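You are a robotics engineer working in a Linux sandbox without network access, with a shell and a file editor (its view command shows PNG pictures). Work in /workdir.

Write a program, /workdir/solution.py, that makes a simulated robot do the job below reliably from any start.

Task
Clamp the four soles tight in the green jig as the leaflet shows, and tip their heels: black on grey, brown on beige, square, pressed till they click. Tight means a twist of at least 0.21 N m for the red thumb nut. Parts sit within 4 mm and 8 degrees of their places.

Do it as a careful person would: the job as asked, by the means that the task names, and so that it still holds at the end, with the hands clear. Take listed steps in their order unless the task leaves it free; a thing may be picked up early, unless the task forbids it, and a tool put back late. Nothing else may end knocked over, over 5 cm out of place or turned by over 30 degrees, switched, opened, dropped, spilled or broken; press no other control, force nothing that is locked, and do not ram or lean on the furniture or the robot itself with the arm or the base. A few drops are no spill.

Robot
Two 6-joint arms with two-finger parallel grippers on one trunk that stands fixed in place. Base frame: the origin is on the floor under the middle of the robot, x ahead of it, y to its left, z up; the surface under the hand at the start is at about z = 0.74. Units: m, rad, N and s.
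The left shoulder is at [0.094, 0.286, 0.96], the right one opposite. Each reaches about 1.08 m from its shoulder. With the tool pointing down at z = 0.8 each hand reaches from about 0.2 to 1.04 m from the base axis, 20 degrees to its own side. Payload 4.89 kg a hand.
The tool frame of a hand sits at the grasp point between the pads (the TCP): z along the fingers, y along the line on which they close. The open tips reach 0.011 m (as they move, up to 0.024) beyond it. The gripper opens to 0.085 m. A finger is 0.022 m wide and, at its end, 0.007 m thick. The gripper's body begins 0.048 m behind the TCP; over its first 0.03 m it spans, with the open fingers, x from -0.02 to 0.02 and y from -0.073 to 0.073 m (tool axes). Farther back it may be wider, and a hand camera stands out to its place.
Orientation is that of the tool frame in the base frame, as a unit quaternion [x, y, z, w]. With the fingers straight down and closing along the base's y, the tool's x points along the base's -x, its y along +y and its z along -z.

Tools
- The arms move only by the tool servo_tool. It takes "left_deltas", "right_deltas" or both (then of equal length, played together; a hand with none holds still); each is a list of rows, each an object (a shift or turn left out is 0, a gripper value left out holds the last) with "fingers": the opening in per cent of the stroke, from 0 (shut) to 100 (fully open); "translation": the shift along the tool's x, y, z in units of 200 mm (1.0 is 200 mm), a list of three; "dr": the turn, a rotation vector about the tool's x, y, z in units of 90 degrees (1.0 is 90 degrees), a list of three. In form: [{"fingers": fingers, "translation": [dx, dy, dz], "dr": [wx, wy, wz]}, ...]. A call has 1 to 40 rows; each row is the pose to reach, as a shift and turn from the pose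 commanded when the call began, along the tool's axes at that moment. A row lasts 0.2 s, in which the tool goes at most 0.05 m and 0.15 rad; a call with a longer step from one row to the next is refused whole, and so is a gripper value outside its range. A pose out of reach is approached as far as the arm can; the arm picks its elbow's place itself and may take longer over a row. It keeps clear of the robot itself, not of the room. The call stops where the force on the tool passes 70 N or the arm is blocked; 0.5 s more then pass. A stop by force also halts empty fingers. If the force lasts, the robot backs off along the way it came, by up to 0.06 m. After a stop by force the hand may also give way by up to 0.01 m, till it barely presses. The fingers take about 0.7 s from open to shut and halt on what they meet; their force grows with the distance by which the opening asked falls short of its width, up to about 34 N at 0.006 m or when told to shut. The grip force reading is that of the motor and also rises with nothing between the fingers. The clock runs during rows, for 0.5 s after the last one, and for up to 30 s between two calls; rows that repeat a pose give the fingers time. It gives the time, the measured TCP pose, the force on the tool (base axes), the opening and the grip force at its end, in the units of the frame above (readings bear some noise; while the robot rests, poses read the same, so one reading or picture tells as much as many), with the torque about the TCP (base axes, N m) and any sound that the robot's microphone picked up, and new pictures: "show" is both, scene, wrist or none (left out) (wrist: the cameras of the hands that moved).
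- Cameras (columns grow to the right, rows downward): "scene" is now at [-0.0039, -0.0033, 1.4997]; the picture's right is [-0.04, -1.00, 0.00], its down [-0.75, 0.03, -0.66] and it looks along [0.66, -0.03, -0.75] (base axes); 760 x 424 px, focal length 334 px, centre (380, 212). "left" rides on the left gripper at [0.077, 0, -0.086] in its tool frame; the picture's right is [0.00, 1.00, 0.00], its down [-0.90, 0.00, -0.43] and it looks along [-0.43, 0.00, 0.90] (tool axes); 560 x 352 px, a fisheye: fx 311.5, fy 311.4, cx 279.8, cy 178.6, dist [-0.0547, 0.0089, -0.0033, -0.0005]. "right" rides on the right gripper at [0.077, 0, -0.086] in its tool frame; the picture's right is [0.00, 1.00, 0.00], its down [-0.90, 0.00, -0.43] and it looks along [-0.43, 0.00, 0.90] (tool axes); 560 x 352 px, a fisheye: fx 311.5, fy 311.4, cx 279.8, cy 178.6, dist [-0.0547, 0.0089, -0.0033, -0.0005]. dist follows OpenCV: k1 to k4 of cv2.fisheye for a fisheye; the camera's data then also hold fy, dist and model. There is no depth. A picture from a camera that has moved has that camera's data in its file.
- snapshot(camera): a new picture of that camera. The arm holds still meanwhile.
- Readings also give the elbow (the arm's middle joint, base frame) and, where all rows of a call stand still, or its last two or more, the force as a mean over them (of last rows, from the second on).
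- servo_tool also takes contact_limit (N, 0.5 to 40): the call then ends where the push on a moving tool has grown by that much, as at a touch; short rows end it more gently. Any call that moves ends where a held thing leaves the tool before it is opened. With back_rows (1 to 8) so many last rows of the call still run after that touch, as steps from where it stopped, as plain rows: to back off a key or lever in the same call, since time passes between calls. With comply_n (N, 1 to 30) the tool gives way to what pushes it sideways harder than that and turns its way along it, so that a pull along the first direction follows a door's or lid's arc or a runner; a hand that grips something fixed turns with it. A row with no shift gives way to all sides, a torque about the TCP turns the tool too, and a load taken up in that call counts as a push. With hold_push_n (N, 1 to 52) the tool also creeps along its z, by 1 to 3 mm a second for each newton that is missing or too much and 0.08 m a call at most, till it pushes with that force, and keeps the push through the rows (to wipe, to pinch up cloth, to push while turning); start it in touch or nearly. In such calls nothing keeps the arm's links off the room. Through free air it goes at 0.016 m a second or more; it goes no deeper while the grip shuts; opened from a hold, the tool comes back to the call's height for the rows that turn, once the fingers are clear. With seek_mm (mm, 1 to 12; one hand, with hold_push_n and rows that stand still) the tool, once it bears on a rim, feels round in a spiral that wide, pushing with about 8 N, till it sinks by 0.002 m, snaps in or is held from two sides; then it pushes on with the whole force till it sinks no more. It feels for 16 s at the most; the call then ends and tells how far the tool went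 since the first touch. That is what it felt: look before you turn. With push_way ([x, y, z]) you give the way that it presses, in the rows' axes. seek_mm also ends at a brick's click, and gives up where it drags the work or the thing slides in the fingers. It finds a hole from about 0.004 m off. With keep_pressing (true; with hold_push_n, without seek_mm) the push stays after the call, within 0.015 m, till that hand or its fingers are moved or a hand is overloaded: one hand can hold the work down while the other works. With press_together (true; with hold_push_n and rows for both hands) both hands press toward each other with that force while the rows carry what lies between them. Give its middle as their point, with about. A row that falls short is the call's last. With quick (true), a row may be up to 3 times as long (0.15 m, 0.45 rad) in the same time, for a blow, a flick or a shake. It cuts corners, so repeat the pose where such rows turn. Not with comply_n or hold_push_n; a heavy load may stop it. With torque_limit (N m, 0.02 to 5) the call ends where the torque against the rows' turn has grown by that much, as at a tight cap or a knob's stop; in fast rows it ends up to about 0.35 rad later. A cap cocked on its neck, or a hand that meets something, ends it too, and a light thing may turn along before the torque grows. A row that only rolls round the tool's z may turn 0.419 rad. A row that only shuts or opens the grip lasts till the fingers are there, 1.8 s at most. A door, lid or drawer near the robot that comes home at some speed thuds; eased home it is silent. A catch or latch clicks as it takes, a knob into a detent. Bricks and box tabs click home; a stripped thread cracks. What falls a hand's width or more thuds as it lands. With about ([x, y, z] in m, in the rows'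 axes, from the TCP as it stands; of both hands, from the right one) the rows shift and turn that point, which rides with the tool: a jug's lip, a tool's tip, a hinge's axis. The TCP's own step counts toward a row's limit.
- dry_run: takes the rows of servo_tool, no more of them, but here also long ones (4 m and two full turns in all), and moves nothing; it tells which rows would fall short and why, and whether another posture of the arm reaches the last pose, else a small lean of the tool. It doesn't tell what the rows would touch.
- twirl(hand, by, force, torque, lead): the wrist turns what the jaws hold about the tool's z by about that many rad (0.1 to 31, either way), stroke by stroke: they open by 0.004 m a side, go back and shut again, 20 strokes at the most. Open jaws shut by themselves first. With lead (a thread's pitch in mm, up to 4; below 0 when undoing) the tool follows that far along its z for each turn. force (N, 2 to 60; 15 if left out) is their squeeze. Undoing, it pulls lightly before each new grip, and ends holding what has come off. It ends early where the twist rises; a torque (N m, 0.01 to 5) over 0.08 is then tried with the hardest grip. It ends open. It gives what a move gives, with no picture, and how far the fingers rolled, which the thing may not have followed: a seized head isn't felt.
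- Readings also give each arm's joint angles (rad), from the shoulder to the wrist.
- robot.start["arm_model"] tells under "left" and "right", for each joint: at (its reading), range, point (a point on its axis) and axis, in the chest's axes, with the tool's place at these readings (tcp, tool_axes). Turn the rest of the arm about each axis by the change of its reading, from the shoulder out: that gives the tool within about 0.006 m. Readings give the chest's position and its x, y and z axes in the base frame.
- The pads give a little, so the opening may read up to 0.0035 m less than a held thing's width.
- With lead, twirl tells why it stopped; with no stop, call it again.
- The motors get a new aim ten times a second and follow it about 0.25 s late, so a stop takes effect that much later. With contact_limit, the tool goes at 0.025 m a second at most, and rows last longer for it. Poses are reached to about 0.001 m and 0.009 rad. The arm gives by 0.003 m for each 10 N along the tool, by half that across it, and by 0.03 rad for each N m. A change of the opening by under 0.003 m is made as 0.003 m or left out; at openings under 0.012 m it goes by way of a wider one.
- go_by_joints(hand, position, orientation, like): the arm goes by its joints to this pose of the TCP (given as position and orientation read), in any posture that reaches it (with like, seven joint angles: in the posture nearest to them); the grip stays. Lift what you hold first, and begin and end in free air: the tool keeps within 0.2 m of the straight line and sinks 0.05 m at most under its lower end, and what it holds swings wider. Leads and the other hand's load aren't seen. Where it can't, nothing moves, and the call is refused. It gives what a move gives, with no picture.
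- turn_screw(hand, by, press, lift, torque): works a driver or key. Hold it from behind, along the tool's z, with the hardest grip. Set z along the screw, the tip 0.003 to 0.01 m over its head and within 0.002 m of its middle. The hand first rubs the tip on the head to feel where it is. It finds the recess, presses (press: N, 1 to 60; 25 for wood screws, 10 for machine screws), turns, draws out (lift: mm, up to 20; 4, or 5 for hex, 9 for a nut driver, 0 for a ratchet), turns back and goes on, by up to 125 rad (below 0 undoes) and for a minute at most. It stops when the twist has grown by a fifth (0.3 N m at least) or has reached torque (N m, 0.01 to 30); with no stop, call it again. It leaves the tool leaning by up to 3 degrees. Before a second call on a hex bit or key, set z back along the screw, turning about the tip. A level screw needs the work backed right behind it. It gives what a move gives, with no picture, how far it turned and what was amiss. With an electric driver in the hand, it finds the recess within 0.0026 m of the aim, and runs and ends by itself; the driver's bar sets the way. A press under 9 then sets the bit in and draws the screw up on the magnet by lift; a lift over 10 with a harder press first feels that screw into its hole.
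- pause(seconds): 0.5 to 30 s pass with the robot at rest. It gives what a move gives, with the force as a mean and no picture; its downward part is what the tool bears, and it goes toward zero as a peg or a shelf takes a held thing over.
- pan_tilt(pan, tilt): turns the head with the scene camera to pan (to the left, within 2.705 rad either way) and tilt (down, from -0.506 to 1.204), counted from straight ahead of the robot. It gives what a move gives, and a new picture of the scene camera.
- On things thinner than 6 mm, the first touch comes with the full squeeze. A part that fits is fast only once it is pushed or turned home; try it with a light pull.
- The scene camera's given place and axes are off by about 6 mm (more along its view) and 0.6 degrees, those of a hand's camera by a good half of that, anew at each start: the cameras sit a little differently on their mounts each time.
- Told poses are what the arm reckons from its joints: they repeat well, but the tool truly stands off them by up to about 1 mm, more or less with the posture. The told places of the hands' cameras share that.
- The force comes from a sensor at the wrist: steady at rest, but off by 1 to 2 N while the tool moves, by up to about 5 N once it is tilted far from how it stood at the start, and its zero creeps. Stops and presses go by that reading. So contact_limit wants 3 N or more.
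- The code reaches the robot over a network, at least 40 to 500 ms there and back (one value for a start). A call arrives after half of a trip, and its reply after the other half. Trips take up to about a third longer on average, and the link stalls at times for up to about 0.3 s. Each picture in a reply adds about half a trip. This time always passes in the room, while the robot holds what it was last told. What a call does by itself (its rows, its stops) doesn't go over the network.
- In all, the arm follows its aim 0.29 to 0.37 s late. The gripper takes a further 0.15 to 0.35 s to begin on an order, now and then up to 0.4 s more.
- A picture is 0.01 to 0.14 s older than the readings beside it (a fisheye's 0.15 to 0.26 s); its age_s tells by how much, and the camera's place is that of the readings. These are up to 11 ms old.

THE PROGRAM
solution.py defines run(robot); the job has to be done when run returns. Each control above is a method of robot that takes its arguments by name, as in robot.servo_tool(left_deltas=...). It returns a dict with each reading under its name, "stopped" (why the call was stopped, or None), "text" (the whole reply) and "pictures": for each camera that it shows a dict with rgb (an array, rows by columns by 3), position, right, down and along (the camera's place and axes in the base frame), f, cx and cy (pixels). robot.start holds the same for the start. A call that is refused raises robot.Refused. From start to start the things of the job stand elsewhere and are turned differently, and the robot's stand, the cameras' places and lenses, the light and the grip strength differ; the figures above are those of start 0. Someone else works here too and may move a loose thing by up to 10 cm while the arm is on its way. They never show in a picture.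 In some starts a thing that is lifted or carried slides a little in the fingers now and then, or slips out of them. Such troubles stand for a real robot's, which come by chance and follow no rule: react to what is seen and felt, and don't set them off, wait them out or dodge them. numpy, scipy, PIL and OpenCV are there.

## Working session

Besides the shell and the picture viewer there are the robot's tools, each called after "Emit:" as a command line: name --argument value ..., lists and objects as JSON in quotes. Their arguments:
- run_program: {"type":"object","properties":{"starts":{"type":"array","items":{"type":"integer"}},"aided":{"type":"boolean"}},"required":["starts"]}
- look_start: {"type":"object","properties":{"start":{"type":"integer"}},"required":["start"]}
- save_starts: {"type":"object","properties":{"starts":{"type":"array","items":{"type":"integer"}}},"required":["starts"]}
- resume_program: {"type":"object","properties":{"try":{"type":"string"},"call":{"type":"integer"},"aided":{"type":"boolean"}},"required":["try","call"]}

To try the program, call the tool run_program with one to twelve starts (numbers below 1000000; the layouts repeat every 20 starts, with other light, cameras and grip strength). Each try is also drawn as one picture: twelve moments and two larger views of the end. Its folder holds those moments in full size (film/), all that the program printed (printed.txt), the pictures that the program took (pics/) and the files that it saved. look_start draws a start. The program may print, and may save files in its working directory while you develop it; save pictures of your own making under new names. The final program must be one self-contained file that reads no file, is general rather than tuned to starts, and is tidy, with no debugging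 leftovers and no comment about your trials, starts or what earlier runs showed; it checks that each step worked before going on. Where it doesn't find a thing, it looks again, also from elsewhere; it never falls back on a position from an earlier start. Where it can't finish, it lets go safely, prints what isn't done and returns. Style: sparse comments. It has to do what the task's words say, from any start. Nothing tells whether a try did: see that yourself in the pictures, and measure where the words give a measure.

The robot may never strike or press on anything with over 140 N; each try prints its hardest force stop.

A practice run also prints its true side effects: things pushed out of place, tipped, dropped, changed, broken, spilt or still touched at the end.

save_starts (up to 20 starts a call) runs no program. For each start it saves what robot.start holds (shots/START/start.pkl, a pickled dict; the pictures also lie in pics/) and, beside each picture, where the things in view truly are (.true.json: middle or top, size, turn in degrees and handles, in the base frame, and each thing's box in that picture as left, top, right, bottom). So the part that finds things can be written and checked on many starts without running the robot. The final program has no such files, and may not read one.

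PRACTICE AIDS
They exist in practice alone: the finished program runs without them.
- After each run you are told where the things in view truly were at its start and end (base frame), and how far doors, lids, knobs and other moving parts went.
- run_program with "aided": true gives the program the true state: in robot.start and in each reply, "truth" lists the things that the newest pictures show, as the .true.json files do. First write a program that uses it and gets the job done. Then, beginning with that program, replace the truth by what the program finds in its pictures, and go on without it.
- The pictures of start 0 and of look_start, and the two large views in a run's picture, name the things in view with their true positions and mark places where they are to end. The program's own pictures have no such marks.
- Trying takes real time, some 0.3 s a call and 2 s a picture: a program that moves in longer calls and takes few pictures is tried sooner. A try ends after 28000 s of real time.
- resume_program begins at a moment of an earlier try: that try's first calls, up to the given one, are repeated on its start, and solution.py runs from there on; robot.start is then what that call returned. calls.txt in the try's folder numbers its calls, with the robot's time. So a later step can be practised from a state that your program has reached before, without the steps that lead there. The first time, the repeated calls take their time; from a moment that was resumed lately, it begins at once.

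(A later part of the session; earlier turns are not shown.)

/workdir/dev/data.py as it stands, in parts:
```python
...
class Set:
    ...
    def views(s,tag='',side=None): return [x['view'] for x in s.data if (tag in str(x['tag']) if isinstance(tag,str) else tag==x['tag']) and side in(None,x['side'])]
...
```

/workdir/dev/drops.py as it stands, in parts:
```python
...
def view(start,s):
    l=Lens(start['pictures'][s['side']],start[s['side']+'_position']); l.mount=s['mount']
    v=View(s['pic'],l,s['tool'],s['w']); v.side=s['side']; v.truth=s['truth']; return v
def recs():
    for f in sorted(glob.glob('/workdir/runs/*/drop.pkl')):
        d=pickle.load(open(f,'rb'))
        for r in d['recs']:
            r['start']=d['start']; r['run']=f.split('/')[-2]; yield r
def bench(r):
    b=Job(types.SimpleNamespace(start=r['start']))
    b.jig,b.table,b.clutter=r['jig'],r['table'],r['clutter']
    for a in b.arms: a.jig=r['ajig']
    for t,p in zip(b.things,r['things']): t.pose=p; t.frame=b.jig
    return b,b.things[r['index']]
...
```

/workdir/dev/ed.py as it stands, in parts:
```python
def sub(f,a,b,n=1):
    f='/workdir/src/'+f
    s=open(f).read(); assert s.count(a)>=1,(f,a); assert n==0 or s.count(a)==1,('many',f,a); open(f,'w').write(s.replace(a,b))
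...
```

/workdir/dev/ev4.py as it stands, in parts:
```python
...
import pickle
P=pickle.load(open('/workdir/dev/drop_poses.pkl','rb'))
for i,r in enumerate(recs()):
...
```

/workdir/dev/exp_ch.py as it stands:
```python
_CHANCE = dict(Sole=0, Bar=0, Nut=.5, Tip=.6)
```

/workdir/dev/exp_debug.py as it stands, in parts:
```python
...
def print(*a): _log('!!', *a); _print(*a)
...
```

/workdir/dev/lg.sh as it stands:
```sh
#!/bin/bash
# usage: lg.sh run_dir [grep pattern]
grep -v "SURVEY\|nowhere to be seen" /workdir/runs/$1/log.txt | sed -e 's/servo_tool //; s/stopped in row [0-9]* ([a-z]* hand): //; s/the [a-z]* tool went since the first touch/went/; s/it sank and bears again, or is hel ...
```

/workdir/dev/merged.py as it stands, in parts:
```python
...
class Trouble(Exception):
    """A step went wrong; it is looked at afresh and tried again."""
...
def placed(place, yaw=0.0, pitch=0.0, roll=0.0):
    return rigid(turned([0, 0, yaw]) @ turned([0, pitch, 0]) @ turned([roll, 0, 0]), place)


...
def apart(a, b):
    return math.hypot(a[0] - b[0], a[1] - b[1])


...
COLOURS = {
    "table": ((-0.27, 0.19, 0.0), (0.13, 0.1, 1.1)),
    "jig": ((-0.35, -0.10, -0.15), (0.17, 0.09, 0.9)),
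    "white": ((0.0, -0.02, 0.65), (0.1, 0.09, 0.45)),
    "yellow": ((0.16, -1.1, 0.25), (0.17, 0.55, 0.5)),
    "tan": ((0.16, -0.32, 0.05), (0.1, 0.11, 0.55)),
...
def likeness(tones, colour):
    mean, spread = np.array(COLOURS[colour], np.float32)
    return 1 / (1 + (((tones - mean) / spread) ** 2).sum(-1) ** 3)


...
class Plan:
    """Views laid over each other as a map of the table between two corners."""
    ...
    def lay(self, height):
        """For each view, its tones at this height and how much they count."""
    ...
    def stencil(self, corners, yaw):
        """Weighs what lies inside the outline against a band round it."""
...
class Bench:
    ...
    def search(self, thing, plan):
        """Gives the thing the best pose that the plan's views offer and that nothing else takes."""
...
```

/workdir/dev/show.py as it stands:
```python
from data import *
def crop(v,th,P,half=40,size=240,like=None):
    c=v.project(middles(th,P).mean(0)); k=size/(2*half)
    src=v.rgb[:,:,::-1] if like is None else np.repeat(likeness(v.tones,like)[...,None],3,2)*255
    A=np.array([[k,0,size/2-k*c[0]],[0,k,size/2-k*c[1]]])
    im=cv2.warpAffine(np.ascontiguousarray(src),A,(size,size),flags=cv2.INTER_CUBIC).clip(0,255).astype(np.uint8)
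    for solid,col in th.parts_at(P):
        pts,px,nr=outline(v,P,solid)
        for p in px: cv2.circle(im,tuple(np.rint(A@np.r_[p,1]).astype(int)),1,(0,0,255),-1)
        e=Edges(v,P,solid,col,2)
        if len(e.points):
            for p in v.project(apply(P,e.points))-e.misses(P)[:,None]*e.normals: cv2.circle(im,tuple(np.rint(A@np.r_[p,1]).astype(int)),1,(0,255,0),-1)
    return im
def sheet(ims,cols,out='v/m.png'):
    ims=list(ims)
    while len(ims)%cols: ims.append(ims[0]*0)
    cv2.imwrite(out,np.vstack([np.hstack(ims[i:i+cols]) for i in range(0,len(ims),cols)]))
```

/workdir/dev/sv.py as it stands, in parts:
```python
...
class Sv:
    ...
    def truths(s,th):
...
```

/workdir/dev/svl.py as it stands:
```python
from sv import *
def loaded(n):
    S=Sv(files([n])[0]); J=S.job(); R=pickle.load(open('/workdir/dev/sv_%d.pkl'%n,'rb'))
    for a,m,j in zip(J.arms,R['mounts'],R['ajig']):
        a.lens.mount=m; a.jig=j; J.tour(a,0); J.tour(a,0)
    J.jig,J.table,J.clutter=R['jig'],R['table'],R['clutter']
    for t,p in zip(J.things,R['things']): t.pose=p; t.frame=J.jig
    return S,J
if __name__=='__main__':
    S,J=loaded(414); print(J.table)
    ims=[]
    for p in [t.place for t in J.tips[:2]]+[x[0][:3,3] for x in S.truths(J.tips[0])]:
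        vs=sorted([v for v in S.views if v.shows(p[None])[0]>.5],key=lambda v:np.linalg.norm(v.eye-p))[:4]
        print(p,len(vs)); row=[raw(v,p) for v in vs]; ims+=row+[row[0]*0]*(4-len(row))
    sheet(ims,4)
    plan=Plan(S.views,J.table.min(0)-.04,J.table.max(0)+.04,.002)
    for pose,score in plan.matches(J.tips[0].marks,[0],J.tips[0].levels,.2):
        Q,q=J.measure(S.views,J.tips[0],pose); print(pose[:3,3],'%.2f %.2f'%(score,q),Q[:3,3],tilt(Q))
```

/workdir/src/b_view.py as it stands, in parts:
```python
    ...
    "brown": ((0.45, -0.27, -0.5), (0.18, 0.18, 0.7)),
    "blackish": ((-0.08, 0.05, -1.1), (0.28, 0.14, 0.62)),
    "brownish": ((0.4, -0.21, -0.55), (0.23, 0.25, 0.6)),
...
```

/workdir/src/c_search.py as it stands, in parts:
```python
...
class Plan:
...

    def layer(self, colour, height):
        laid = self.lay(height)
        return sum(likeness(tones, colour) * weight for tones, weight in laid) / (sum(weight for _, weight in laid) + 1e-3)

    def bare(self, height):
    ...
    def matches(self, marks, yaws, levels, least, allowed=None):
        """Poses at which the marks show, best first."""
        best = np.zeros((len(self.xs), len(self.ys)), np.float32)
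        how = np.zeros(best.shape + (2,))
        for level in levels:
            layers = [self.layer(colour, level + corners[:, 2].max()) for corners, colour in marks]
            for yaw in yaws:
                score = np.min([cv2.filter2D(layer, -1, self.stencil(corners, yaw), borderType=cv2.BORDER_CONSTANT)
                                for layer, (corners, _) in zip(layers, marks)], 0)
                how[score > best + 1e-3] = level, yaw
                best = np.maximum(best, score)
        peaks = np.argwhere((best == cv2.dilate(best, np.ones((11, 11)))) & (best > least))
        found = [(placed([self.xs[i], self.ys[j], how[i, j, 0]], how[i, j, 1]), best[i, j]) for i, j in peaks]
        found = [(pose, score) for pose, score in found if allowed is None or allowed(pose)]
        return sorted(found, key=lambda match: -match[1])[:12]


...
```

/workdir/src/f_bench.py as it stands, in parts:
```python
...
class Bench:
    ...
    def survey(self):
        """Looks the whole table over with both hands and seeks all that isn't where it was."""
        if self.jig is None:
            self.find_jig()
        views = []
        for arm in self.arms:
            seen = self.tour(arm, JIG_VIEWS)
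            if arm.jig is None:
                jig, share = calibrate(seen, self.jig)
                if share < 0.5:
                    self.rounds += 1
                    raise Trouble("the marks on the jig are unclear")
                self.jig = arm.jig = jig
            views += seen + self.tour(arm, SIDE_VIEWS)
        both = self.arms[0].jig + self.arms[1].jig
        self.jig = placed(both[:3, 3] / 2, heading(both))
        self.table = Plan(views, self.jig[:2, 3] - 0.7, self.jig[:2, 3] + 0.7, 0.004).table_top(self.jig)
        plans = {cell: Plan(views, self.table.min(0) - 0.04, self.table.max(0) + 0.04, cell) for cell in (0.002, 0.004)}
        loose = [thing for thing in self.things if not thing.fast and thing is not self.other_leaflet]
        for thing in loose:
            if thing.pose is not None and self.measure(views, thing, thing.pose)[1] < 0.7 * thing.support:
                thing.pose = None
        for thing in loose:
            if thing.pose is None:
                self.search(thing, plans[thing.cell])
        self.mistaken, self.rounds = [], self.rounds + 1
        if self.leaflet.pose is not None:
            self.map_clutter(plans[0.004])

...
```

```bash
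cd /workdir && cat > dev/t.py <<'EOF'
from svl import *
import drops, multiprocessing as mp
B={'old':((-0.08,0.05,-1.1),(0.28,0.14,0.62)),'a':((-0.05,0.05,-0.95),(0.22,0.13,0.65)),'b':((-0.03,0.05,-0.9),(0.16,0.11,0.65)),'c':((-0.05,0.06,-1.0),(0.2,0.1,0.8)),'d':((-0.02,0.055,-0.85),(0.13,0.08,0.6)),'e':((-0.06,0.05,-0.95),(0.25,0.12,0.6))}
for k in B: COLOURS['B'+k]=B[k]
def ranks(J,th,plan,T):
    cap={}
    def mm(marks,yaws,levels,least,allowed): cap['a']=allowed; return []
    plan.matches=mm
    for t in J.tips[:2]:
        if t is th or len(T)>1: t.pose=None
    J.search(th,plan); out={}
    for soft in (0,20):
      best={k:0 for k in B}; how={k:0 for k in B}
      for lv in th.levels:
        laid=plan.lay(lv+.002); W=sum(w for _,w in laid)+1e-3+soft
        for k in B:
            s=cv2.filter2D(sum(likeness(t,'B'+k)*w for t,w in laid)/W,-1,plan.stencil(th.marks[0][0],0),borderType=cv2.BORDER_CONSTANT)
            how[k]=np.where(s>best[k],lv,how[k]); best[k]=np.maximum(best[k],s)
      for k in B:
        b=best[k]; pk=np.argwhere((b==cv2.dilate(b,np.ones((11,11))))&(b>.25))
        F=[(placed([plan.xs[i],plan.ys[j],how[k][i,j]]),b[i,j]) for i,j in pk]; F=[f for f in F if cap['a'](f[0])]
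        false=[s for p,s in F if min(apart(p[:3,3],t) for t in T)>.015]
        out[k,soft]=[(lambda s:(s,sum(f>s for f in false)))(max([s for p,s in F if apart(p[:3,3],t)<=.015]+[0])) for t in T]
    return out
def one(n):
    cv2.setNumThreads(1)
    S,J=loaded(n)
    return ranks(J,J.tips[0],Plan(S.views,J.table.min(0)-.04,J.table.max(0)+.04,.002),[x[0][:3,3] for x in S.truths(J.tips[0])])
RS=[r for r in drops.recs() if r['name']=='black tip' and r['truth']]
def two(i):
    r=RS[i]; b,th=drops.bench(r); far=[view(r['start'],s) for s in r['far']]
    for t in b.tips+b.nuts:
        if t is not th and t.pose is not None and not np.isfinite(t.pose).all(): t.pose=None
    return ranks(b,th,Plan(far,r['at']-.3,r['at']+.3,.002),[np.array(r['truth']['centre'])])
with mp.Pool(2) as p: R1=p.map(one,range(400,420)); R2=p.map(two,range(len(RS)))
for key in R1[0]:
    for R in (R1,R2):
        x=np.array(sum([r[key] for r in R],[])); print(key,'scores',np.sort(x[:,0])[:5],'ranks',np.sort(x[:,1])[::-1][:8].astype(int),end=' | ')
    print()
EOF
export OMP_NUM_THREADS=1 OPENBLAS_NUM_THREADS=1; time python3 dev/t.py
```

```text
('old', 0) scores [0.47 0.53 0.53 0.54 0.56] ranks [12  7  6  4  2  2  1  1] | ('old', 0) scores [0.46 0.49 0.51 0.54 0.58] ranks [4 3 1 0 0 0 0 0] | 
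('a', 0) scores [0.66 0.67 0.67 0.68 0.69] ranks [1 0 0 0 0 0 0 0] | ('a', 0) scores [0.44 0.48 0.48 0.52 0.61] ranks [5 4 1 0 0 0 0 0] | 
('b', 0) scores [0.69 0.7  0.7  0.71 0.72] ranks [0 0 0 0 0 0 0 0] | ('b', 0) scores [0.39 0.4  0.43 0.46 0.61] ranks [3 2 1 0 0 0 0 0] | 
('c', 0) scores [0.67 0.68 0.68 0.69 0.7 ] ranks [0 0 0 0 0 0 0 0] | ('c', 0) scores [0.42 0.44 0.46 0.48 0.57] ranks [3 3 1 0 0 0 0 0] | 
('d', 0) scores [0.7  0.7  0.72 0.73 0.74] ranks [0 0 0 0 0 0 0 0] | ('d', 0) scores [0.31 0.32 0.36 0.49 0.6 ] ranks [5 2 2 1 0 0 0 0] | 
('e', 0) scores [0.64 0.64 0.64 0.65 0.66] ranks [1 0 0 0 0 0 0 0] | ('e', 0) scores [0.45 0.48 0.49 0.49 0.61] ranks [3 3 1 0 0 0 0 0] | 
('old', 20) scores [0.45 0.51 0.52 0.53 0.54] ranks [1 0 0 0 0 0 0 0] | ('old', 20) scores [0.45 0.48 0.5  0.52 0.56] ranks [3 1 0 0 0 0 0 0] | 
('a', 20) scores [0.65 0.65 0.65 0.66 0.67] ranks [0 0 0 0 0 0 0 0] | ('a', 20) scores [0.43 0.46 0.47 0.5  0.59] ranks [3 3 1 0 0 0 0 0] | 
('b', 20) scores [0.68 0.68 0.68 0.69 0.69] ranks [0 0 0 0 0 0 0 0] | ('b', 20) scores [0.38 0.39 0.41 0.44 0.59] ranks [3 2 1 0 0 0 0 0] | 
('c', 20) scores [0.65 0.66 0.66 0.67 0.67] ranks [0 0 0 0 0 0 0 0] | ('c', 20) scores [0.41 0.42 0.44 0.47 0.56] ranks [3 2 1 0 0 0 0 0] | 
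('d', 20) scores [0.69 0.69 0.69 0.69 0.71] ranks [0 0 0 0 0 0 0 0] | ('d', 20) scores [0.29 0.31 0.35 0.48 0.58] ranks [5 3 1 0 0 0 0 0] | 
('e', 20) scores [0.62 0.63 0.63 0.64 0.65] ranks [0 0 0 0 0 0 0 0] | ('e', 20) scores [0.44 0.46 0.47 0.47 0.59] ranks [3 2 1 0 0 0 0 0] | 
real	2m37.395s
user	4m41.911s
sys	0m2.264s
```

```bash
cd /workdir && cat dev/ed.py && python3 - <<'EOF'
import sys; sys.path.insert(0,'/workdir/dev'); from ed import *
sub('b_view.py','"blackish": ((-0.08, 0.05, -1.1), (0.28, 0.14, 0.62)),','"blackish": ((-0.05, 0.05, -0.96), (0.21, 0.11, 0.72)),')
sub('c_search.py','''    def layer(self, colour, height):
        laid = self.lay(height)
        return sum(likeness(tones, colour) * weight for tones, weight in laid) / (sum(weight for _, weight in laid) + 1e-3)
''','''    def layer(self, colour, height, doubt=1e-3):
        """How like the colour the views are; where they weigh little against the doubt, it fades."""
        laid = self.lay(height)
        return sum(likeness(tones, colour) * weight for tones, weight in laid) / (sum(weight for _, weight in laid) + doubt)
''')
sub('c_search.py','''        how = np.zeros(best.shape + (2,))
''','''        how, doubt = np.zeros(best.shape + (2,)), 20 if self.views[0].lens else 1e-3
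''')
sub('c_search.py','self.layer(colour, level + corners[:, 2].max())','self.layer(colour, level + corners[:, 2].max(), doubt)')
sub('f_bench.py','''        if thing.pose is None:
            raise Trouble(f"the {thing.name} is gone")''','''        if thing.pose is None:
            self.mistaken.append((thing.name, place))
            raise Trouble(f"the {thing.name} is gone")''')
EOF
export OMP_NUM_THREADS=1 OPENBLAS_NUM_THREADS=1; dev/build.sh exp_debug.py exp_ch.py exp_slip.py; (python3 dev/ev4.py > /tmp/ev4.txt 2>&1 &) ; sleep 1; echo started
```

```text
def sub(f,a,b,n=1):
    f='/workdir/src/'+f
    s=open(f).read(); assert s.count(a)>=1,(f,a); assert n==0 or s.count(a)==1,('many',f,a); open(f,'w').write(s.replace(a,b))
def between(f,a,b,new):
    f='/workdir/src/'+f
    s=open(f).read(); i=s.index(a); j=s.index(b,i+len(a)) if b else len(s); open(f,'w').write(s[:i]+new+s[j:])
started
```

Emit:
run_program --starts '[420,425,432]' --aided true

```text
start 420: the program ran to its end; ended at 1626 s after 416 calls; force stops 0; side effects: none; picture: runs/027_start420/film.png
truly, at the start (base frame, m): left grey sandal sole middle [0.618, 0.263, 0.763], turned -178.0 degrees; right grey sandal sole middle [0.618, -0.263, 0.763], turned 179.0 degrees; left beige sandal sole middle [0.618, 0.369, 0.763], turned 179.0 degrees; right beige sandal sole middle [0.561, -0.402, 0.763], turned 180.0 degrees; clamp bar middle [0.792, 0.123, 0.747], turned 90.0 degrees; red thumb nut middle [0.813, 0.35, 0.749], turned -23.0 degrees; red thumb nut middle [0.628, 0.453, 0.749], turned 167.0 degrees; black peg tip middle [0.806, -0.231, 0.748], turned 64.0 degrees; black peg tip middle [0.862, -0.427, 0.748], turned -114.0 degrees; brown peg tip middle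 [0.904, -0.268, 0.748], turned -102.0 degrees; brown peg tip middle [0.571, -0.046, 0.76], turned 11.0 degrees; water coupling middle [0.645, 0.525, 0.772], turned 90.0 degrees; seat core middle [0.55, 0.525, 0.748], turned -90.0 degrees; copper sprue bush middle [0.7, 0.525, 0.762], turned -90.0 degrees; guide pillar middle [0.765, 0.525, 0.792], turned -90.0 degrees; cavity block middle [0.55, 0.602, 0.766], turned -90.0 degrees
truly, at the end (base frame, m): left grey sandal sole middle [0.619, 0.144, 0.775], turned 180.0 degrees; right grey sandal sole middle [0.618, 0.046, 0.775], turned 180.0 degrees; left beige sandal sole middle [0.619, -0.047, 0.775], turned -180.0 degrees; right beige sandal sole middle [0.618, -0.143, 0.775], turned -180.0 degrees; clamp bar middle [0.657, 0.0, 0.773], turned 90.0 degrees; red thumb nut middle [0.658, 0.095, 0.789], turned -31.0 degrees; red thumb nut middle [0.658, -0.095, 0.789], turned 114.0 degrees; black peg tip middle [0.724, 0.142, 0.794], turned -90.0 degrees; brown peg tip middle [0.724, -0.142, 0.794], turned -180.0 degrees; brown peg tip middle [0.725, -0.047, 0.794], turned 0.0 degrees; cavity block middle [0.55, 0.602, 0.766], turned -90.0 degrees; brass thumb nut middle [0.53, 0.69, 0.749], turned 90.0 degrees; seat core middle [0.55, 0.525, 0.748], turned -90.0 degrees; core pin middle [0.53, 0.765, 0.758], turned -90.0 degrees; water coupling middle [0.645, 0.525, 0.772], turned 90.0 degrees; cavity block middle [0.65, 0.602, 0.766], turned 90.0 degrees
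Trying to put the red nut in its place: the red nut slipped out.
Trying to set a black tip on the left grey sole: the black tip slipped out.
Trying to set a black tip on the right grey sole: the black tip slipped out.
Trying to set a black tip on the right grey sole: the black tip can't be got at.
Trying to set a black tip on the right grey sole: the black tip can't be got at.
Trying to set a black tip on the right grey sole: the black tip can't be got at.
Trying to set a black tip on the right grey sole: the black tip can't be got at.
Trying to set a black tip on the right grey sole: the black tip can't be got at.
Trying to set a black tip on the right grey sole: the black tip can't be got at.
Trying to set a black tip on the right grey sole: the black tip can't be got at.
Trying to set a black tip on the right grey sole: the black tip can't be got at.
Trying to set a black tip on the right grey sole: the black tip can't be got at.
Trying to set a black tip on the right grey sole: the black tip can't be got at.
Trying to set a black tip on the right grey sole: the black tip can't be got at.
Not done: set a black tip on the right grey sole.

start 425: the program ran to its end; ended at 1975 s after 537 calls; force stops 0; side effects: none; picture: runs/027_start425/film.png
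truly, at the start (base frame, m): left grey sandal sole middle [0.618, 0.363, 0.763], turned -178.0 degrees; right grey sandal sole middle [0.595, -0.167, 0.763], turned 175.0 degrees; left beige sandal sole middle [0.548, 0.494, 0.763], turned -179.0 degrees; right beige sandal sole middle [0.606, -0.32, 0.763], turned 20.0 degrees; clamp bar middle [0.806, 0.138, 0.747], turned -91.0 degrees; red thumb nut middle [0.947, 0.37, 0.749], turned -80.0 degrees; red thumb nut middle [0.79, 0.407, 0.749], turned 94.0 degrees; black peg tip middle [0.605, -0.004, 0.76], turned -104.0 degrees; black peg tip middle [0.834, -0.154, 0.748], turned -100.0 degrees; brown peg tip middle [0.704, 0.012, 0.76], turned -128.0 degrees; brown peg tip middle [0.772, 0.008, 0.748], turned 123.0 degrees; tip holder middle [0.802, -0.179, 0.753], turned -90.0 degrees; water coupling middle [0.645, 0.625, 0.772], turned 90.0 degrees; seat core middle [0.55, 0.625, 0.748], turned -90.0 degrees; copper sprue bush middle [0.7, 0.625, 0.762], turned -90.0 degrees; drilled holder middle [0.705, 0.625, 0.753], turned -90.0 degrees
truly, at the end (base frame, m): left grey sandal sole middle [0.618, 0.244, 0.775], turned 180.0 degrees; right grey sandal sole middle [0.619, 0.146, 0.775], turned 180.0 degrees; left beige sandal sole middle [0.619, 0.054, 0.775], turned -180.0 degrees; right beige sandal sole middle [0.619, -0.043, 0.775], turned -180.0 degrees; clamp bar middle [0.658, 0.101, 0.773], turned -90.0 degrees; red thumb nut middle [0.658, 0.005, 0.789], turned -93.0 degrees; red thumb nut middle [0.658, 0.195, 0.789], turned 13.0 degrees; black peg tip middle [0.357, 0.0, 0.748], turned -90.0 degrees; black peg tip middle [0.724, 0.147, 0.794], turned -90.0 degrees; brown peg tip middle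 [0.724, 0.053, 0.794], turned 179.0 degrees; brown peg tip middle [0.725, -0.042, 0.794], turned 90.0 degrees; seat core middle [0.55, 0.625, 0.748], turned -90.0 degrees; cavity block middle [0.55, 0.702, 0.766], turned -90.0 degrees; water coupling middle [0.645, 0.625, 0.772], turned 90.0 degrees; brass thumb nut middle [0.53, 0.79, 0.749], turned 90.0 degrees; cavity block middle [0.65, 0.702, 0.766], turned 90.0 degrees
Trying to put the red nut in its place: the red nut slipped out.
Trying to put the red nut in its place: there is no free way.
Not done: set a black tip on the left grey sole.

start 432: the program ran to its end; ended at 2986 s after 765 calls; force stops 0; side effects: none; picture: runs/027_start432/film.png
truly, at the start (base frame, m): left grey sandal sole middle [0.718, 0.413, 0.763], turned -178.0 degrees; right grey sandal sole middle [0.718, -0.113, 0.763], turned 179.0 degrees; left beige sandal sole middle [0.718, 0.519, 0.763], turned 179.0 degrees; right beige sandal sole middle [0.638, -0.249, 0.763], turned 177.0 degrees; clamp bar middle [0.9, 0.15, 0.747], turned -90.0 degrees; red thumb nut middle [0.964, 0.457, 0.749], turned -153.0 degrees; red thumb nut middle [0.726, 0.599, 0.749], turned 90.0 degrees; black peg tip middle [0.809, 0.071, 0.76], turned -97.0 degrees; black peg tip middle [0.739, 0.161, 0.76], turned -86.0 degrees; brown peg tip middle [0.954, -0.099, 0.748], turned -128.0 degrees; brown peg tip middle [0.669, -0.002, 0.76], turned 158.0 degrees; seat core middle [0.65, 0.675, 0.748], turned -90.0 degrees; water coupling middle [0.745, 0.675, 0.772], turned 90.0 degrees; cavity block middle [0.65, 0.752, 0.766], turned -90.0 degrees; copper sprue bush middle [0.8, 0.675, 0.762], turned -90.0 degrees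; cavity block middle [0.75, 0.752, 0.766], turned 90.0 degrees
truly, at the end (base frame, m): 
Trying to set a black tip on the left grey sole: the black tip slipped out.
Trying to set a black tip on the right grey sole: the black tip slipped out.
Trying to set a brown tip on the right beige sole: the brown tip slipped out.
Trying to set a brown tip on the right beige sole: the brown tip is gone.
Trying to set a brown tip on the right beige sole: the brown tip is gone.
Not done: find the brown tip; set a black tip on the left grey sole; set a black tip on the right grey sole; set a brown tip on the right beige sole.
```

```bash
cd /workdir && cat /tmp/ev4.txt | cut -c1-150; grep -n "INJECT" runs/027_start420/log.txt; dev/lg.sh 027_start420 | awk '/INJECT black/{f=1} f' | grep -v "hover off\|held w" | head -60
```

```text
 0 black tip 180 0.95 0.4s  | tilt 180 [ 0.3 -0.6  0.4] | tilt 180 [ 0.2 -0.4  0.4] q0.84
 1 black tip 175 0.73 1.7s  | tilt 174 [-0.  -0.3 -0. ] | tilt 171 [ 1.4  0.3 -0.9] q0.73
 2 brown tip None 0.94 0.3s  | tilt 180 d 0.063
 3 brown tip None 0.90 0.3s  | tilt 180 d 0.037
 4 red nut None 0.89 0.3s  | tilt 180 d 0.115
 5 black tip 90 0.49 0.65 0.34 0.11 0.09 0.14 0.38 5.7s  | tilt 90 [-0.1 -1.6 -2. ] | tilt 90 [-0.1 -1.2 -1.6] q0.69
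 6 brown tip None 0.45 0.33 0.20 0.00 0.18 0.26 0.13 0.16 0.05 0.07 0.09 0.13 4.9s  | tilt 52 d 0.013
 7 brown tip None 0.96 0.3s  | tilt 180 d 0.053
 8 red nut None 0.78 1.3s  | tilt 51 d 0.029
 9 red nut None 0.90 0.2s  | tilt 180 d 0.074
10 black tip 180 0.90 0.3s  | tilt 180 [0.2 0.4 0.4] | tilt 180 [0.8 0.3 0.4] q0.86
11 brown tip 90 0.69 1.0s  | tilt 90 [ 0.9 -0.  -0.6] | tilt 88 [ 0.9 -0.  -0. ] q0.76
12 brown tip 56 0.78 1.3s  | tilt 56 [0.  0.5 0.4] | tilt 54 [ 0.6  0.7 -0.6] q0.79
13 red nut 5 0.81 0.2s  | tilt 0 [-0.1  0.2  0.8] | tilt 0 [ 0.3  0.5 -0.1] q0.85
14 red nut 90  0.2s 
15 black tip 180 0.81 0.2s  | tilt 0 [ -0.3  -0.2 -11.8] | tilt 180 [ 0.2 -0.4  0.4] q0.87
16 black tip 52 0.04 0.05 0.62 0.25 0.46 0.34 0.31 0.36 0.38 0.24 0.18 0.20 3.8s  | tilt 51 [-0.2 -0.6 -1. ] | tilt 51 [-0.2 -0.6  0.2] q0.59
17 brown tip 169 0.77 0.3s  | tilt 180 [-0.7  0.1  0.1] | tilt 165 [ 0.9  0.2 -1.3] q0.77
18 brown tip 180 0.91 0.2s  | tilt 180 [0.7 0.4 0.4] | tilt 180 [ 0.6 -0.3  0.4] q0.86
19 red nut None 0.95 0.2s  | tilt 180 d 0.050
20 red nut None 0.96 0.2s  | tilt 180 d 0.065
21 black tip 90 0.37 0.36 0.46 0.72 1.9s  | tilt 90 [ 0.9  0.3 -1.2] | tilt 90 [ 0.5  0.3 -0.8] q0.73
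22 black tip None 0.87 0.5s  | tilt 180 d 0.070
23 red nut None 0.86 0.4s  | tilt 180 d 0.053
24 red nut 0 0.90 0.2s  | tilt 0 [ 0.7 -0.2  0.3] | tilt 0 [0.5 0.  0.3] q0.78
25 black tip 56 0.80 1.2s  | tilt 56 [ 0.8 -0.5  0.1] | tilt 56 [ 0.7 -0.6 -0.3] q0.74
26 black tip 175 0.76 0.2s  | tilt 180 [ 1.3 -0.3 -0.3] | tilt 170 [ 1.8 -1.2 -0.4] q0.68
27 brown tip 56 0.72 1.4s  | tilt 51 [ 0.9 -0.7  0.9] | tilt 54 [-0.  -0.5  0.7] q0.75
28 brown tip 56 0.77 0.9s  | tilt 56 [ 0.7 -0.4 -0.5] | tilt 56 [ 0.5 -0.1  0.3] q0.79
29 red nut 177 0.86 0.2s  | tilt 180 [ 0.7 -0.  -0.7] | tilt 180 [ 0.6  0.4 -1.2] q0.90
58:[156 474s] INJECT red nut [ 0.5268 -0.01    0.8203]
115:[280 1173s] INJECT black tip [ 0.8435 -0.3526  0.8271]
136:[329 1327s] INJECT black tip [ 0.7744 -0.1212  0.8256]
[280 1173s] INJECT black tip [0.8435 -0.3526 0.8271]
[284 1179s] SEEK black tip [0.8395 -0.3326 0.8414]
[288 1193s] found [0.9349 -0.3828 0.7457] tilt 0
[288 1193s] !! Trying to set a black tip on the left grey sole: the black tip slipped out.
[288 1193s] PUT black tip [0.9349 -0.3828 0.7457] cpu 72
[290 1202s] saw left grey sole q0.98 [0.6188 0.1429 0.7517] yaw -0 tilt 0.5 moved 0.2 seat [0.7 0.1 -0.3] -0.4 TRUE err [-0.2 0.1 -0.3] yaw -0.3 tilt 0
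[292 1213s] saw black tip q0.80 [0.9345 -0.3824 0.7477] yaw 139 tilt 56.0 moved 2.1 TRUE err [0. 0.1 -0.7] yaw 3.1 tilt 56
[292 1213s] take right [0.9279 -0.3752 0.767] [2.41 -0.8 0.05] 0.028 -> [0.7134 0.1429 0.8249] [-0. 0.18 -0.01] 0.028 True
[301 1251s] {'cl': 3} right [0.7141 0.1429 0.8264] F [-0.2, 0.2, 0.2] w 0.018 touch
[305 1260s] saw black tip q0.80 [0.7233 0.1432 0.8084] yaw 0 tilt 0.0 moved 1.8 seat [-0.8 0.4 7.9] 0.7 TRUE err [-0.7 1.2 -0.6] yaw 0.4 tilt 1
[305 1260s] PRESS black tip [0.7233 0.1432 0.8084] cpu 79
[312 1278s] {'cl': 3} left [0.7226 0.143 0.8354] F [1.2, -0.2, 0.8] w 0.0 touch
[313 1281s] {'push': 20} left [0.7227 0.1426 0.8268] F [-4.6, 1.5, 20.5] w 0.0 heard: snap
[316 1288s] saw black tip q0.66 [0.7243 0.1424 0.8003] yaw 1 tilt 0.0 moved 8.2 seat [-0.1 -0.1 -0.2] 1.3 TRUE err [0.3 0.4 0.3] yaw 1.0 tilt 0
[316 1288s] PUT black tip [0.8063 -0.2311 0.7535] cpu 80
[319 1305s] saw right grey sole q0.99 [0.6179 0.0472 0.7516] yaw -0 tilt 0.3 moved 0.4 seat [-0.3 -0.6 -0.4] -0.1 TRUE err [-0.1 0. -0.4] yaw -0.0 tilt 0
[321 1312s] saw black tip q0.73 [0.8064 -0.2307 0.7542] yaw -24 tilt 0.0 moved 0.8 TRUE err [0.4 0.3 0.2] yaw 1.7 tilt 0
[321 1312s] take right [0.8064 -0.2307 0.7776] [-0.42 -0. 0.] 0.028 -> [0.7232 0.0473 0.8291] [-0. 0. -0.] 0.028 True
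[329 1327s] INJECT black tip [0.7744 -0.1212 0.8256]
[333 1333s] SEEK black tip [0.7689 -0.1026 0.8404]
[337 1347s] found [0.7773 -0.161 0.7488] tilt 56
[337 1347s] !! Trying to set a black tip on the right grey sole: the black tip slipped out.
[337 1347s] PUT black tip [0.7773 -0.161 0.7488] cpu 87
[339 1356s] saw black tip q0.73 [0.7769 -0.1614 0.7488] yaw 93 tilt 56.5 moved 0.6 TRUE err [0.2 -0.4 -0.5] yaw -0.4 tilt 56
[339 1356s] !! Trying to set a black tip on the right grey sole: the black tip can't be got at.
[339 1356s] PUT black tip [0.7769 -0.1614 0.7488] cpu 92
[341 1367s] saw black tip q0.78 [0.7777 -0.1614 0.7476] yaw 94 tilt 58.3 moved 1.4 TRUE err [0.9 -0.5 -1.6] yaw 1.2 tilt 56
[341 1367s] !! Trying to set a black tip on the right grey sole: the black tip can't be got at.
[341 1367s] PUT black tip [0.7777 -0.1614 0.7476] cpu 97
[343 1378s] saw black tip q0.79 [0.7773 -0.161 0.7488] yaw 90 tilt 58.3 moved 1.3 TRUE err [0.5 -0.1 -0.4] yaw -3.2 tilt 56
[343 1378s] !! Trying to set a black tip on the right grey sole: the black tip can't be got at.
[343 1378s] PUT black tip [0.7773 -0.161 0.7488] cpu 103
[345 1390s] saw black tip q0.78 [0.7773 -0.161 0.7488] yaw 90 tilt 58.3 moved 0.0 TRUE err [0.5 -0.1 -0.4] yaw -3.2 tilt 56
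[345 1390s] !! Trying to set a black tip on the right grey sole: the black tip can't be got at.
[345 1390s] PUT black tip [0.7773 -0.161 0.7488] cpu 109
[347 1402s] saw black tip q0.77 [0.7773 -0.161 0.7488] yaw 90 tilt 58.3 moved 0.0 TRUE err [0.5 -0.1 -0.4] yaw -2.8 tilt 56
[347 1402s] !! Trying to set a black tip on the right grey sole: the black tip can't be got at.
[347 1402s] PUT black tip [0.7773 -0.161 0.7488] cpu 115
[349 1413s] saw black tip q0.78 [0.7773 -0.161 0.7488] yaw 90 tilt 58.3 moved 0.0 TRUE err [0.3 -0.1 -0.4] yaw -3.0 tilt 56
[349 1413s] !! Trying to set a black tip on the right grey sole: the black tip can't be got at.
[349 1413s] PUT black tip [0.7773 -0.161 0.7488] cpu 120
[351 1424s] saw black tip q0.77 [0.7773 -0.161 0.7488] yaw 90 tilt 60.6 moved 0.0 TRUE err [0.3 -0.2 -0.1] yaw -3.0 tilt 56
[351 1424s] !! Trying to set a black tip on the right grey sole: the black tip can't be got at.
[351 1424s] PUT black tip [0.7773 -0.161 0.7488] cpu 125
[353 1434s] saw black tip q0.77 [0.7773 -0.161 0.7488] yaw 90 tilt 58.3 moved 0.0 TRUE err [0.5 -0.1 -0.4] yaw -2.8 tilt 56
[353 1434s] !! Trying to set a black tip on the right grey sole: the black tip can't be got at.
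[353 1434s] PUT black tip [0.7773 -0.161 0.7488] cpu 130
[355 1446s] saw black tip q0.77 [0.7773 -0.161 0.7488] yaw 89 tilt 58.3 moved 0.0 TRUE err [0.5 -0.1 -0.4] yaw -3.5 tilt 56
[355 1446s] !! Trying to set a black tip on the right grey sole: the black tip can't be got at.
[355 1446s] PUT black tip [0.7773 -0.161 0.7488] cpu 136
[357 1457s] saw black tip q0.78 [0.7773 -0.161 0.7488] yaw 90 tilt 58.3 moved 0.0 TRUE err [0.5 -0.1 -0.4] yaw -2.8 tilt 56
[357 1457s] !! Trying to set a black tip on the right grey sole: the black tip can't be got at.
[357 1457s] PUT black tip [0.7773 -0.161 0.7488] cpu 142
[359 1468s] saw black tip q0.77 [0.7773 -0.161 0.7488] yaw 89 tilt 58.3 moved 0.0 TRUE err [0.5 -0.1 -0.4] yaw -3.5 tilt 56
[359 1468s] !! Trying to set a black tip on the right grey sole: the black tip can't be got at.
[359 1468s] PUT brown tip [0.3569 0.0003 0.7542] cpu 148
[362 1486s] saw left beige sole q0.89 [0.6194 -0.0475 0.7519] yaw 0 tilt 0.4 moved 0.2 seat [0.9 -0.3 -0.1] 0.2 TRUE err [0.4 -0.3 -0.1] yaw 0.3 tilt 0
[364 1498s] saw brown tip q0.89 [0.3569 0.0004 0.7542] yaw 0 tilt 0.0 moved 0.0 TRUE err [-0.1 0.4 0.2] yaw 0.5 tilt 0
[364 1498s] take right [0.3569 0.0004 0.7731] [0.01 0. 0.] 0.028 -> [0.7245 -0.0467 0.8251] [0.01 0.01 -0.] 0.028 True
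[374 1520s] {'cl': 3} right [0.725 -0.0465 0.8277] F [-0.1, -0.2, 0.0] w 0.018 touch
```

```bash
cd /workdir && dev/lg.sh 027_start425 | awk '/INJECT/{f=1} f' | grep -v "hover off\|held w\|twirl\|saw .* sole" | cut -c1-170 | head -75
```

```text
[172 526s] INJECT red nut [0.6589 0.1973 0.8209]
[176 532s] SEEK red nut [0.6575 0.1953 0.8297]
[180 545s] found [0.6631 0.2201 0.7934] tilt 89
[180 545s] !! Trying to put the red nut in its place: the red nut slipped out.
[180 545s] PUT left grey sole [0.6179 0.2434 0.7519] cpu 60
[182 552s] PUT right grey sole [0.6189 0.1465 0.752] cpu 60
[184 558s] PUT left beige sole [0.6185 0.0527 0.7518] cpu 60
[186 565s] PUT right beige sole [0.6192 -0.0419 0.7517] cpu 61
[188 571s] PUT clamp bar [0.6578 0.1005 0.7721] cpu 61
[192 592s] saw clamp bar q0.88 [0.6577 0.1005 0.7711] yaw 90 tilt 0.2 moved 1.0 seat [0.3 -0.3 -1.9] -0.1 TRUE err [-0.3 -0.5 -1.9] yaw -0.0 tilt 0
[192 592s] PUT red nut [0.6631 0.2201 0.7934] cpu 62
[194 606s] saw red nut q0.77 [0.6627 0.2197 0.7942] yaw 23 tilt 87.7 moved 1.0 seat [5.6 24.6 1.4] -7.0 TRUE err [-0. -0.6 -0.9] yaw -0.0 tilt 90
[194 606s] take left [0.6616 0.2331 0.8063] [1.65 -1.1 0.] 0.044 -> [0.6457 0.1937 0.8137] [0.12 0.43 -0.] 0.044 True
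[207 637s] {'cl': 4} left [0.6444 0.1934 0.8223] F [-0.4, -0.4, 0.7] w 0.03 touch
[208 641s] {'push': 10, 'seek_mm': 3} left [0.6463 0.1936 0.8136] F [0.6, -0.5, 0.8] w 0.03 went: [0.002, 0.0005, -0.0086]|sank
[209 642s] {'cl': 4} left [0.6463 0.1936 0.8136] F [0.2, -0.8, 0.3] w 0.03 touch
[213 651s] saw red nut q0.84 [0.6579 0.1955 0.7992] yaw 2 tilt 0.0 moved 0.9 seat [0.7 0.3 6.4] 1.9 TRUE err [-0.1 0.5 -1.1] yaw 0.0 tilt 0
[213 651s] PUT red nut [0.9484 0.3691 0.7515] cpu 67
[215 662s] saw red nut q0.77 [0.947 0.3702 0.7526] yaw -1 tilt 0.0 moved 2.1 TRUE err [0. 0.2 0.3] yaw 0.0 tilt 0
[215 662s] take left [0.947 0.3702 0.7679] [-1.05 0. 0.] 0.044 -> [0.6575 0.0051 0.8151] [-0.5 0. 0.] 0.044 True
[215 662s] !! Trying to put the red nut in its place: there is no free way.
[215 662s] PUT red nut [0.947 0.3702 0.7526] cpu 72
[217 671s] saw red nut q0.81 [0.9473 0.3703 0.7526] yaw -0 tilt 0.0 moved 0.3 TRUE err [0.3 0.3 0.3] yaw 0.0 tilt 0
[217 671s] take left [0.9466 0.3715 0.7693] [-1.05 0.15 0.] 0.044 -> [0.6568 0.0063 0.8165] [-1.04 0.15 0.] 0.044 True
[230 702s] {'cl': 4} left [0.6576 0.006 0.8146] F [0.0, -0.4, 0.5] w 0.0289 touch
[234 711s] saw red nut q0.83 [0.6585 0.0055 0.7991] yaw -5 tilt 0.0 moved 1.7 seat [1. 0.4 6.3] -5.0 TRUE err [0.5 0.5 -1.2] yaw 0.0 tilt 0
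[234 711s] TIGHTEN red nut [0.6579 0.1955 0.7992] cpu 77
[250 904s] saw red nut q0.93 [0.6581 0.1954 0.7917] yaw 7 tilt 0.0 moved 7.5 seat [0.9 0.2 -1.1] 6.6 TRUE err [0.1 0.4 -0.6] yaw 0.0 tilt 0
[250 904s] TIGHTEN red nut [0.6585 0.0055 0.7991] cpu 77
[266 1097s] saw red nut q0.91 [0.6582 0.0053 0.7913] yaw 0 tilt 0.0 moved 7.8 seat [0.7 0.2 -1.5] 0.4 TRUE err [0.2 0.3 -1.] yaw -0.0 tilt 0
[266 1097s] TIGHTEN red nut [0.6581 0.1954 0.7917] cpu 78
[273 1126s] saw red nut q0.82 [0.6585 0.1951 0.791] yaw 12 tilt 0.0 moved 0.9 seat [1.3 -0. -1.8] 11.5 TRUE err [0.5 0.1 -1.3] yaw -0.0 tilt 0
[273 1126s] TIGHTEN red nut [0.6582 0.0053 0.7913] cpu 79
[281 1154s] saw red nut q0.86 [0.658 0.0056 0.7915] yaw 0 tilt 0.0 moved 0.3 seat [0.5 0.4 -1.3] 0.1 TRUE err [0. 0.6 -0.8] yaw 0.0 tilt 0
[281 1154s] PUT black tip [0.3573 -0.0002 0.7423] cpu 79
[284 1182s] saw black tip q0.83 [0.3577 -0. 0.7424] yaw 150 tilt 180.0 moved 0.5 TRUE err [-0.3 -0. 0.4] yaw 0.4 tilt 180
[284 1182s] take right [0.3577 -0. 0.7658] [-0.52 0. -0.] 0.028 -> [0.3572 -0. 0.7658] [0. 0. 0.] 0.028 False
[294 1208s] {'cl': 3} right [0.3566 0.0001 0.7655] F [0.2, -0.9, 0.6] w 0.0179 touch
[296 1210s] PUT black tip [0.3571 0.0001 0.7422] cpu 102
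[299 1237s] saw black tip q0.86 [0.3574 0.0002 0.7424] yaw 0 tilt 180.0 moved 0.4 
[299 1237s] take left [0.3574 0.0002 0.7658] [0. 0. 0.] 0.028 -> [0.3572 -0. 0.7658] [0. 0. 0.] 0.028 False
[309 1262s] {'cl': 3} left [0.3567 0.0001 0.7653] F [0.3, -0.5, 1.5] w 0.0179 touch
[311 1265s] PUT black tip [0.3572 0.0001 0.7423] cpu 121
[313 1279s] saw black tip q0.87 [0.3569 0.0004 0.7424] yaw -180 tilt 180.0 moved 0.4 
[313 1279s] take left [0.3569 0.0004 0.7658] [0.01 0. 0.] 0.028 -> [0.3572 -0. 0.7658] [0. 0. 0.] 0.028 False
[322 1303s] {'cl': 3} left [0.3572 -0.0002 0.7661] F [0.5, -1.4, 2.0] w 0.0179 touch
[324 1306s] PUT black tip [0.3572 -0.0001 0.7421] cpu 137
[327 1331s] saw black tip q0.85 [0.3571 0.0001 0.7424] yaw -1 tilt 180.0 moved 0.4 TRUE err [0.1 0.1 0.4] yaw -0.6 tilt 180
[327 1331s] take right [0.3571 0.0001 0.7658] [-0.01 -0. 0.] 0.028 -> [0.3572 -0. 0.7658] [0. 0. 0.] 0.028 False
[334 1354s] {'cl': 3} right [0.3564 0.0005 0.7659] F [-0.9, -0.4, -0.3] w 0.0179 touch
[336 1357s] PUT black tip [0.3568 0.0005 0.7423] cpu 158
[339 1380s] saw black tip q0.83 [0.3569 0.0006 0.7424] yaw 180 tilt 180.0 moved 0.2 TRUE err [-0.1 -0.4 0.4] yaw -0.1 tilt 180
[339 1380s] take left [0.3569 0.0006 0.7658] [-0. 0. 0.] 0.028 -> [0.3572 -0. 0.7658] [0. 0. 0.] 0.028 False
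[349 1406s] {'cl': 3} left [0.3572 0.0001 0.7657] F [0.8, -0.8, 1.9] w 0.0179 touch
[351 1409s] PUT black tip [0.357 0.0001 0.7423] cpu 177
[353 1424s] saw black tip q0.86 [0.3569 0.0005 0.7424] yaw 1 tilt 180.0 moved 0.4 
[353 1424s] take left [0.3569 0.0005 0.7658] [0.01 -0. 0.] 0.028 -> [0.3572 -0. 0.7658] [0. 0. 0.] 0.028 False
[364 1451s] {'cl': 3} left [0.3577 -0.0001 0.7659] F [-0.4, -0.7, 1.5] w 0.0179 touch
[366 1453s] PUT black tip [0.357 -0.0001 0.7423] cpu 194
[369 1476s] saw black tip q0.85 [0.3565 0. 0.7424] yaw -180 tilt 180.0 moved 0.6 
[369 1476s] take right [0.3565 0. 0.7658] [0. 0. 0.] 0.028 -> [0.3572 -0. 0.7658] [0. 0. 0.] 0.028 False
[384 1507s] {'cl': 3} right [0.3566 0.0001 0.7654] F [-0.3, -0.1, -0.5] w 0.0179 touch
[386 1509s] PUT black tip [0.357 -0. 0.7422] cpu 212
[388 1526s] saw black tip q0.91 [0.3571 -0.0001 0.7424] yaw 1 tilt 180.0 moved 0.3 
[388 1526s] take right [0.3571 -0.0001 0.7658] [0.01 -0. 0.] 0.028 -> [0.3572 -0. 0.7658] [0. 0. 0.] 0.028 False
[397 1551s] {'cl': 3} right [0.3569 -0.0006 0.7658] F [-0.1, -0.3, -1.1] w 0.0179 touch
[399 1553s] PUT black tip [0.357 -0.0006 0.7422] cpu 230
[401 1570s] saw black tip q0.92 [0.3575 -0.0006 0.7424] yaw -180 tilt 180.0 moved 0.5 
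[401 1570s] take right [0.3575 -0.0006 0.7658] [0. 0. 0.] 0.028 -> [0.3572 -0. 0.7658] [0. 0. 0.] 0.028 False
[410 1594s] {'cl': 3} right [0.357 0.0002 0.765] F [0.2, -1.1, 0.6] w 0.0179 touch
[412 1597s] PUT black tip [0.3572 0.0002 0.7423] cpu 248
[415 1622s] saw black tip q0.84 [0.3575 0.0006 0.7424] yaw 0 tilt 180.0 moved 0.5 
[415 1622s] take left [0.3575 0.0006 0.7658] [0.01 0. 0.] 0.028 -> [0.3572 -0. 0.7658] [0. 0. 0.] 0.028 False
[425 1649s] {'cl': 3} left [0.3579 -0.0011 0.7659] F [0.3, 0.0, 1.6] w 0.0179 touch
[427 1651s] PUT black tip [0.3579 -0.0011 0.7425] cpu 268
```

```bash
cd /workdir && dev/lg.sh 027_start425 | grep -v "hover off\|held w\|twirl\|saw .* sole" | cut -c1-170 | head -14; dev/lg.sh 027_start432 | awk '/INJECT brown/{f=1} f' | grep -v "hover off\|held w\|twirl\|saw .* sole" | cut -c1-170 | head -30; grep -n "INJECT" -A2 runs/027_start432/log.txt | cut -c1-120; grep SURVEY runs/027_start432/log.txt | tail -1
```

```text
[22 87s] PUT_ASIDE black tip [0.6053 -0.0044 0.7659] cpu 37
[24 126s] saw black tip q-0.00 [0.6037 0.0056 0.7759] yaw 0 tilt 90.0 moved 14.2 TRUE err [61.7 -73.4 15.9] yaw 13.0 tilt 180
[24 126s] SEEK black tip [0.6053 -0.0044 0.7659]
[27 139s] found [0.542 0.0734 0.7544] tilt 180
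[29 150s] saw black tip q0.80 [0.5423 0.0731 0.7544] yaw -12 tilt 180.0 moved 0.4 TRUE err [0.3 0.1 0.4] yaw 1.1 tilt 180
[29 150s] take right [0.5422 0.0728 0.7792] [1.36 0.15 0.] 0.023 -> [0.357 -0.0003 0.7672] [1.05 0.15 0.] 0.028 False
[36 172s] {'cl': 3} right [0.3572 -0.0003 0.7672] F [1.5, 0.8, -0.1] w 0.0179 touch
[38 175s] PUT_ASIDE brown tip [0.7037 0.0121 0.767] cpu 43
[41 190s] saw brown tip q0.85 [0.704 0.0122 0.7662] yaw 51 tilt 0.0 moved 0.8 TRUE err [-0. 0.2 0.2] yaw -1.2 tilt 0
[41 190s] take left [0.704 0.0122 0.7851] [0.89 0. 0.] 0.023 -> [0.3572 0.1 0.7731] [0. 0. 0.] 0.028 False
[51 213s] {'cl': 3} left [0.3576 0.1001 0.773] F [0.4, 0.0, 0.7] w 0.0179 touch
[53 215s] PUT_ASIDE brown tip [0.7721 0.0082 0.7552] cpu 45
[56 230s] saw brown tip q0.75 [0.7724 0.0086 0.7542] yaw 32 tilt 0.0 moved 1.1 TRUE err [0.4 0.6 0.2] yaw -0.8 tilt 0
[56 230s] take right [0.7721 0.0084 0.779] [0.56 0.15 0.] 0.028 -> [0.3568 -0.1 0.779] [0. 0.15 0.] 0.028 False
[629 2307s] INJECT brown tip [0.7754 -0.0082 0.8238]
[633 2313s] SEEK brown tip [0.7948 -0.0028 0.8392]
[637 2326s] found [0.8188 -0.096 0.7488] tilt 52
[637 2326s] !! Trying to set a brown tip on the right beige sole: the brown tip slipped out.
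[637 2326s] PUT brown tip [0.8188 -0.096 0.7488] cpu 519
[641 2346s] saw brown tip q0.73 [0.8188 -0.0972 0.748] yaw -12 tilt 54.2 moved 1.4 
[641 2346s] take right [0.8185 -0.0968 0.7728] [-0.2 0.15 -0.01] 0.028 -> [0.8237 -0.0125 0.8199] [1.58 1.1 -0.01] 0.028 True
[648 2370s] {'cl': 3} right [0.8234 -0.013 0.8264] F [0.4, 1.8, -0.4] w 0.018 touch
[649 2372s] {'cl': 6} right [0.8234 -0.0131 0.8263] F [0.6, 1.8, -0.4] w 0.018 touch
[650 2376s] {'push': 10, 'seek_mm': 3} right [0.8235 -0.0122 0.8196] F [-0.8, 0.4, -0.9] w 0.018 went: [0.0002, 0.0007, -0.0068]|sank
[651 2377s] {'cl': 3} right [0.8235 -0.0121 0.8196] F [0.2, 1.1, -0.7] w 0.018 touch
[655 2386s] saw brown tip q0.52 [0.8237 0.0107 0.806] yaw 91 tilt 0.0 moved 2.1 seat [0. 2.9 5.7] 0.6 
[655 2386s] SEEK brown tip [0.8236 0.0087 0.8056]
[658 2400s] found [0.8936 -0.0941 0.7462] tilt 10
[660 2415s] saw brown tip q0.23 [0.8936 -0.0941 0.745] yaw -0 tilt 6.9 moved 1.2 
[660 2415s] SEEK brown tip [0.8936 -0.0941 0.7462]
[663 2426s] {} right [0.862 -0.0785 0.9089] F [-1.4, 0.5, -0.8] w 0.0851 right hand out of reach, approached as far as the arm can: row 9 (row 9: joint 3 at its end (1 is
[663 2426s] found [0.966 -0.0433 0.7944] tilt 23
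[665 2443s] saw brown tip q0.46 [0.966 -0.0433 0.7968] yaw 175 tilt 111.9 moved 2.4 
[665 2443s] SEEK brown tip [0.966 -0.0433 0.7944]
[668 2458s] found [0.9208 -0.1905 0.75] tilt 61
[670 2475s] saw brown tip q0.18 [0.916 -0.1841 0.7524] yaw 3 tilt 27.6 moved 8.4 
[670 2475s] SEEK brown tip [0.9208 -0.1905 0.75]
[673 2489s] !! Trying to set a brown tip on the right beige sole: the brown tip is gone.
[693 2581s] PUT brown tip [0.881 0.6804 0.7554] cpu 595
[696 2615s] saw brown tip q0.16 [0.8778 0.6872 0.765] yaw 1 tilt 10.2 moved 12.2 
[696 2615s] SEEK brown tip [0.881 0.6804 0.7554]
[699 2629s] found [0.8806 0.6624 0.7602] tilt 124
[702 2655s] saw brown tip q0.17 [0.8734 0.6604 0.7566] yaw -0 tilt 16.2 moved 8.3 
[702 2655s] SEEK brown tip [0.8806 0.6624 0.7602]
102:[254 1070s] INJECT black tip [0.4673 0.0207 0.8284]
103-[258 1076s] SEEK black tip [0.4823 0.0332 0.8433]
104-[262 1092s]   found [0.4828 0.1033 0.7424] tilt 180
--
177:[433 1653s] INJECT black tip [0.4753 0.1046 0.8292]
178-[437 1659s] SEEK black tip [0.4943 0.1097 0.8439]
179-[441 1672s]   found [0.5365 0.1063 0.7424] tilt 180
--
266:[629 2307s] INJECT brown tip [ 0.7754 -0.0082  0.8238]
267-[633 2313s] SEEK brown tip [ 0.7948 -0.0028  0.8392]
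268-[637 2326s]   found [ 0.8188 -0.096   0.7488] tilt 52
[764 2962s] SURVEY jig [0.757  0.1496] [('leaflet', [0.934, 0.142, 0.74]), ('other leaflet', [0.947, 0.954, 0.74]), ('tip holder', [0.905, -0.165, 0.74]), ('left grey sole', [0.72, 0.293, 0.752]), ('right grey sole', [0.719, 0.198, 0.752]), ('left beige sole', [0.718, 0.102, 0.752]), ('right beige sole', [0.718, 0.007, 0.752]), ('clamp bar', [0.757, 0.149, 0.772]), ('red nut', [0.758, 0.245, 0.791]), ('red nut', [0.758, 0.055, 0.791]), ('black tip', [0.458, -0.0, 0.743]), ('black tip', [0.457, 0.15, 0.742]), ('brown tip', [0.823, 0.102, 0.801]), ('brown tip', None)]
```

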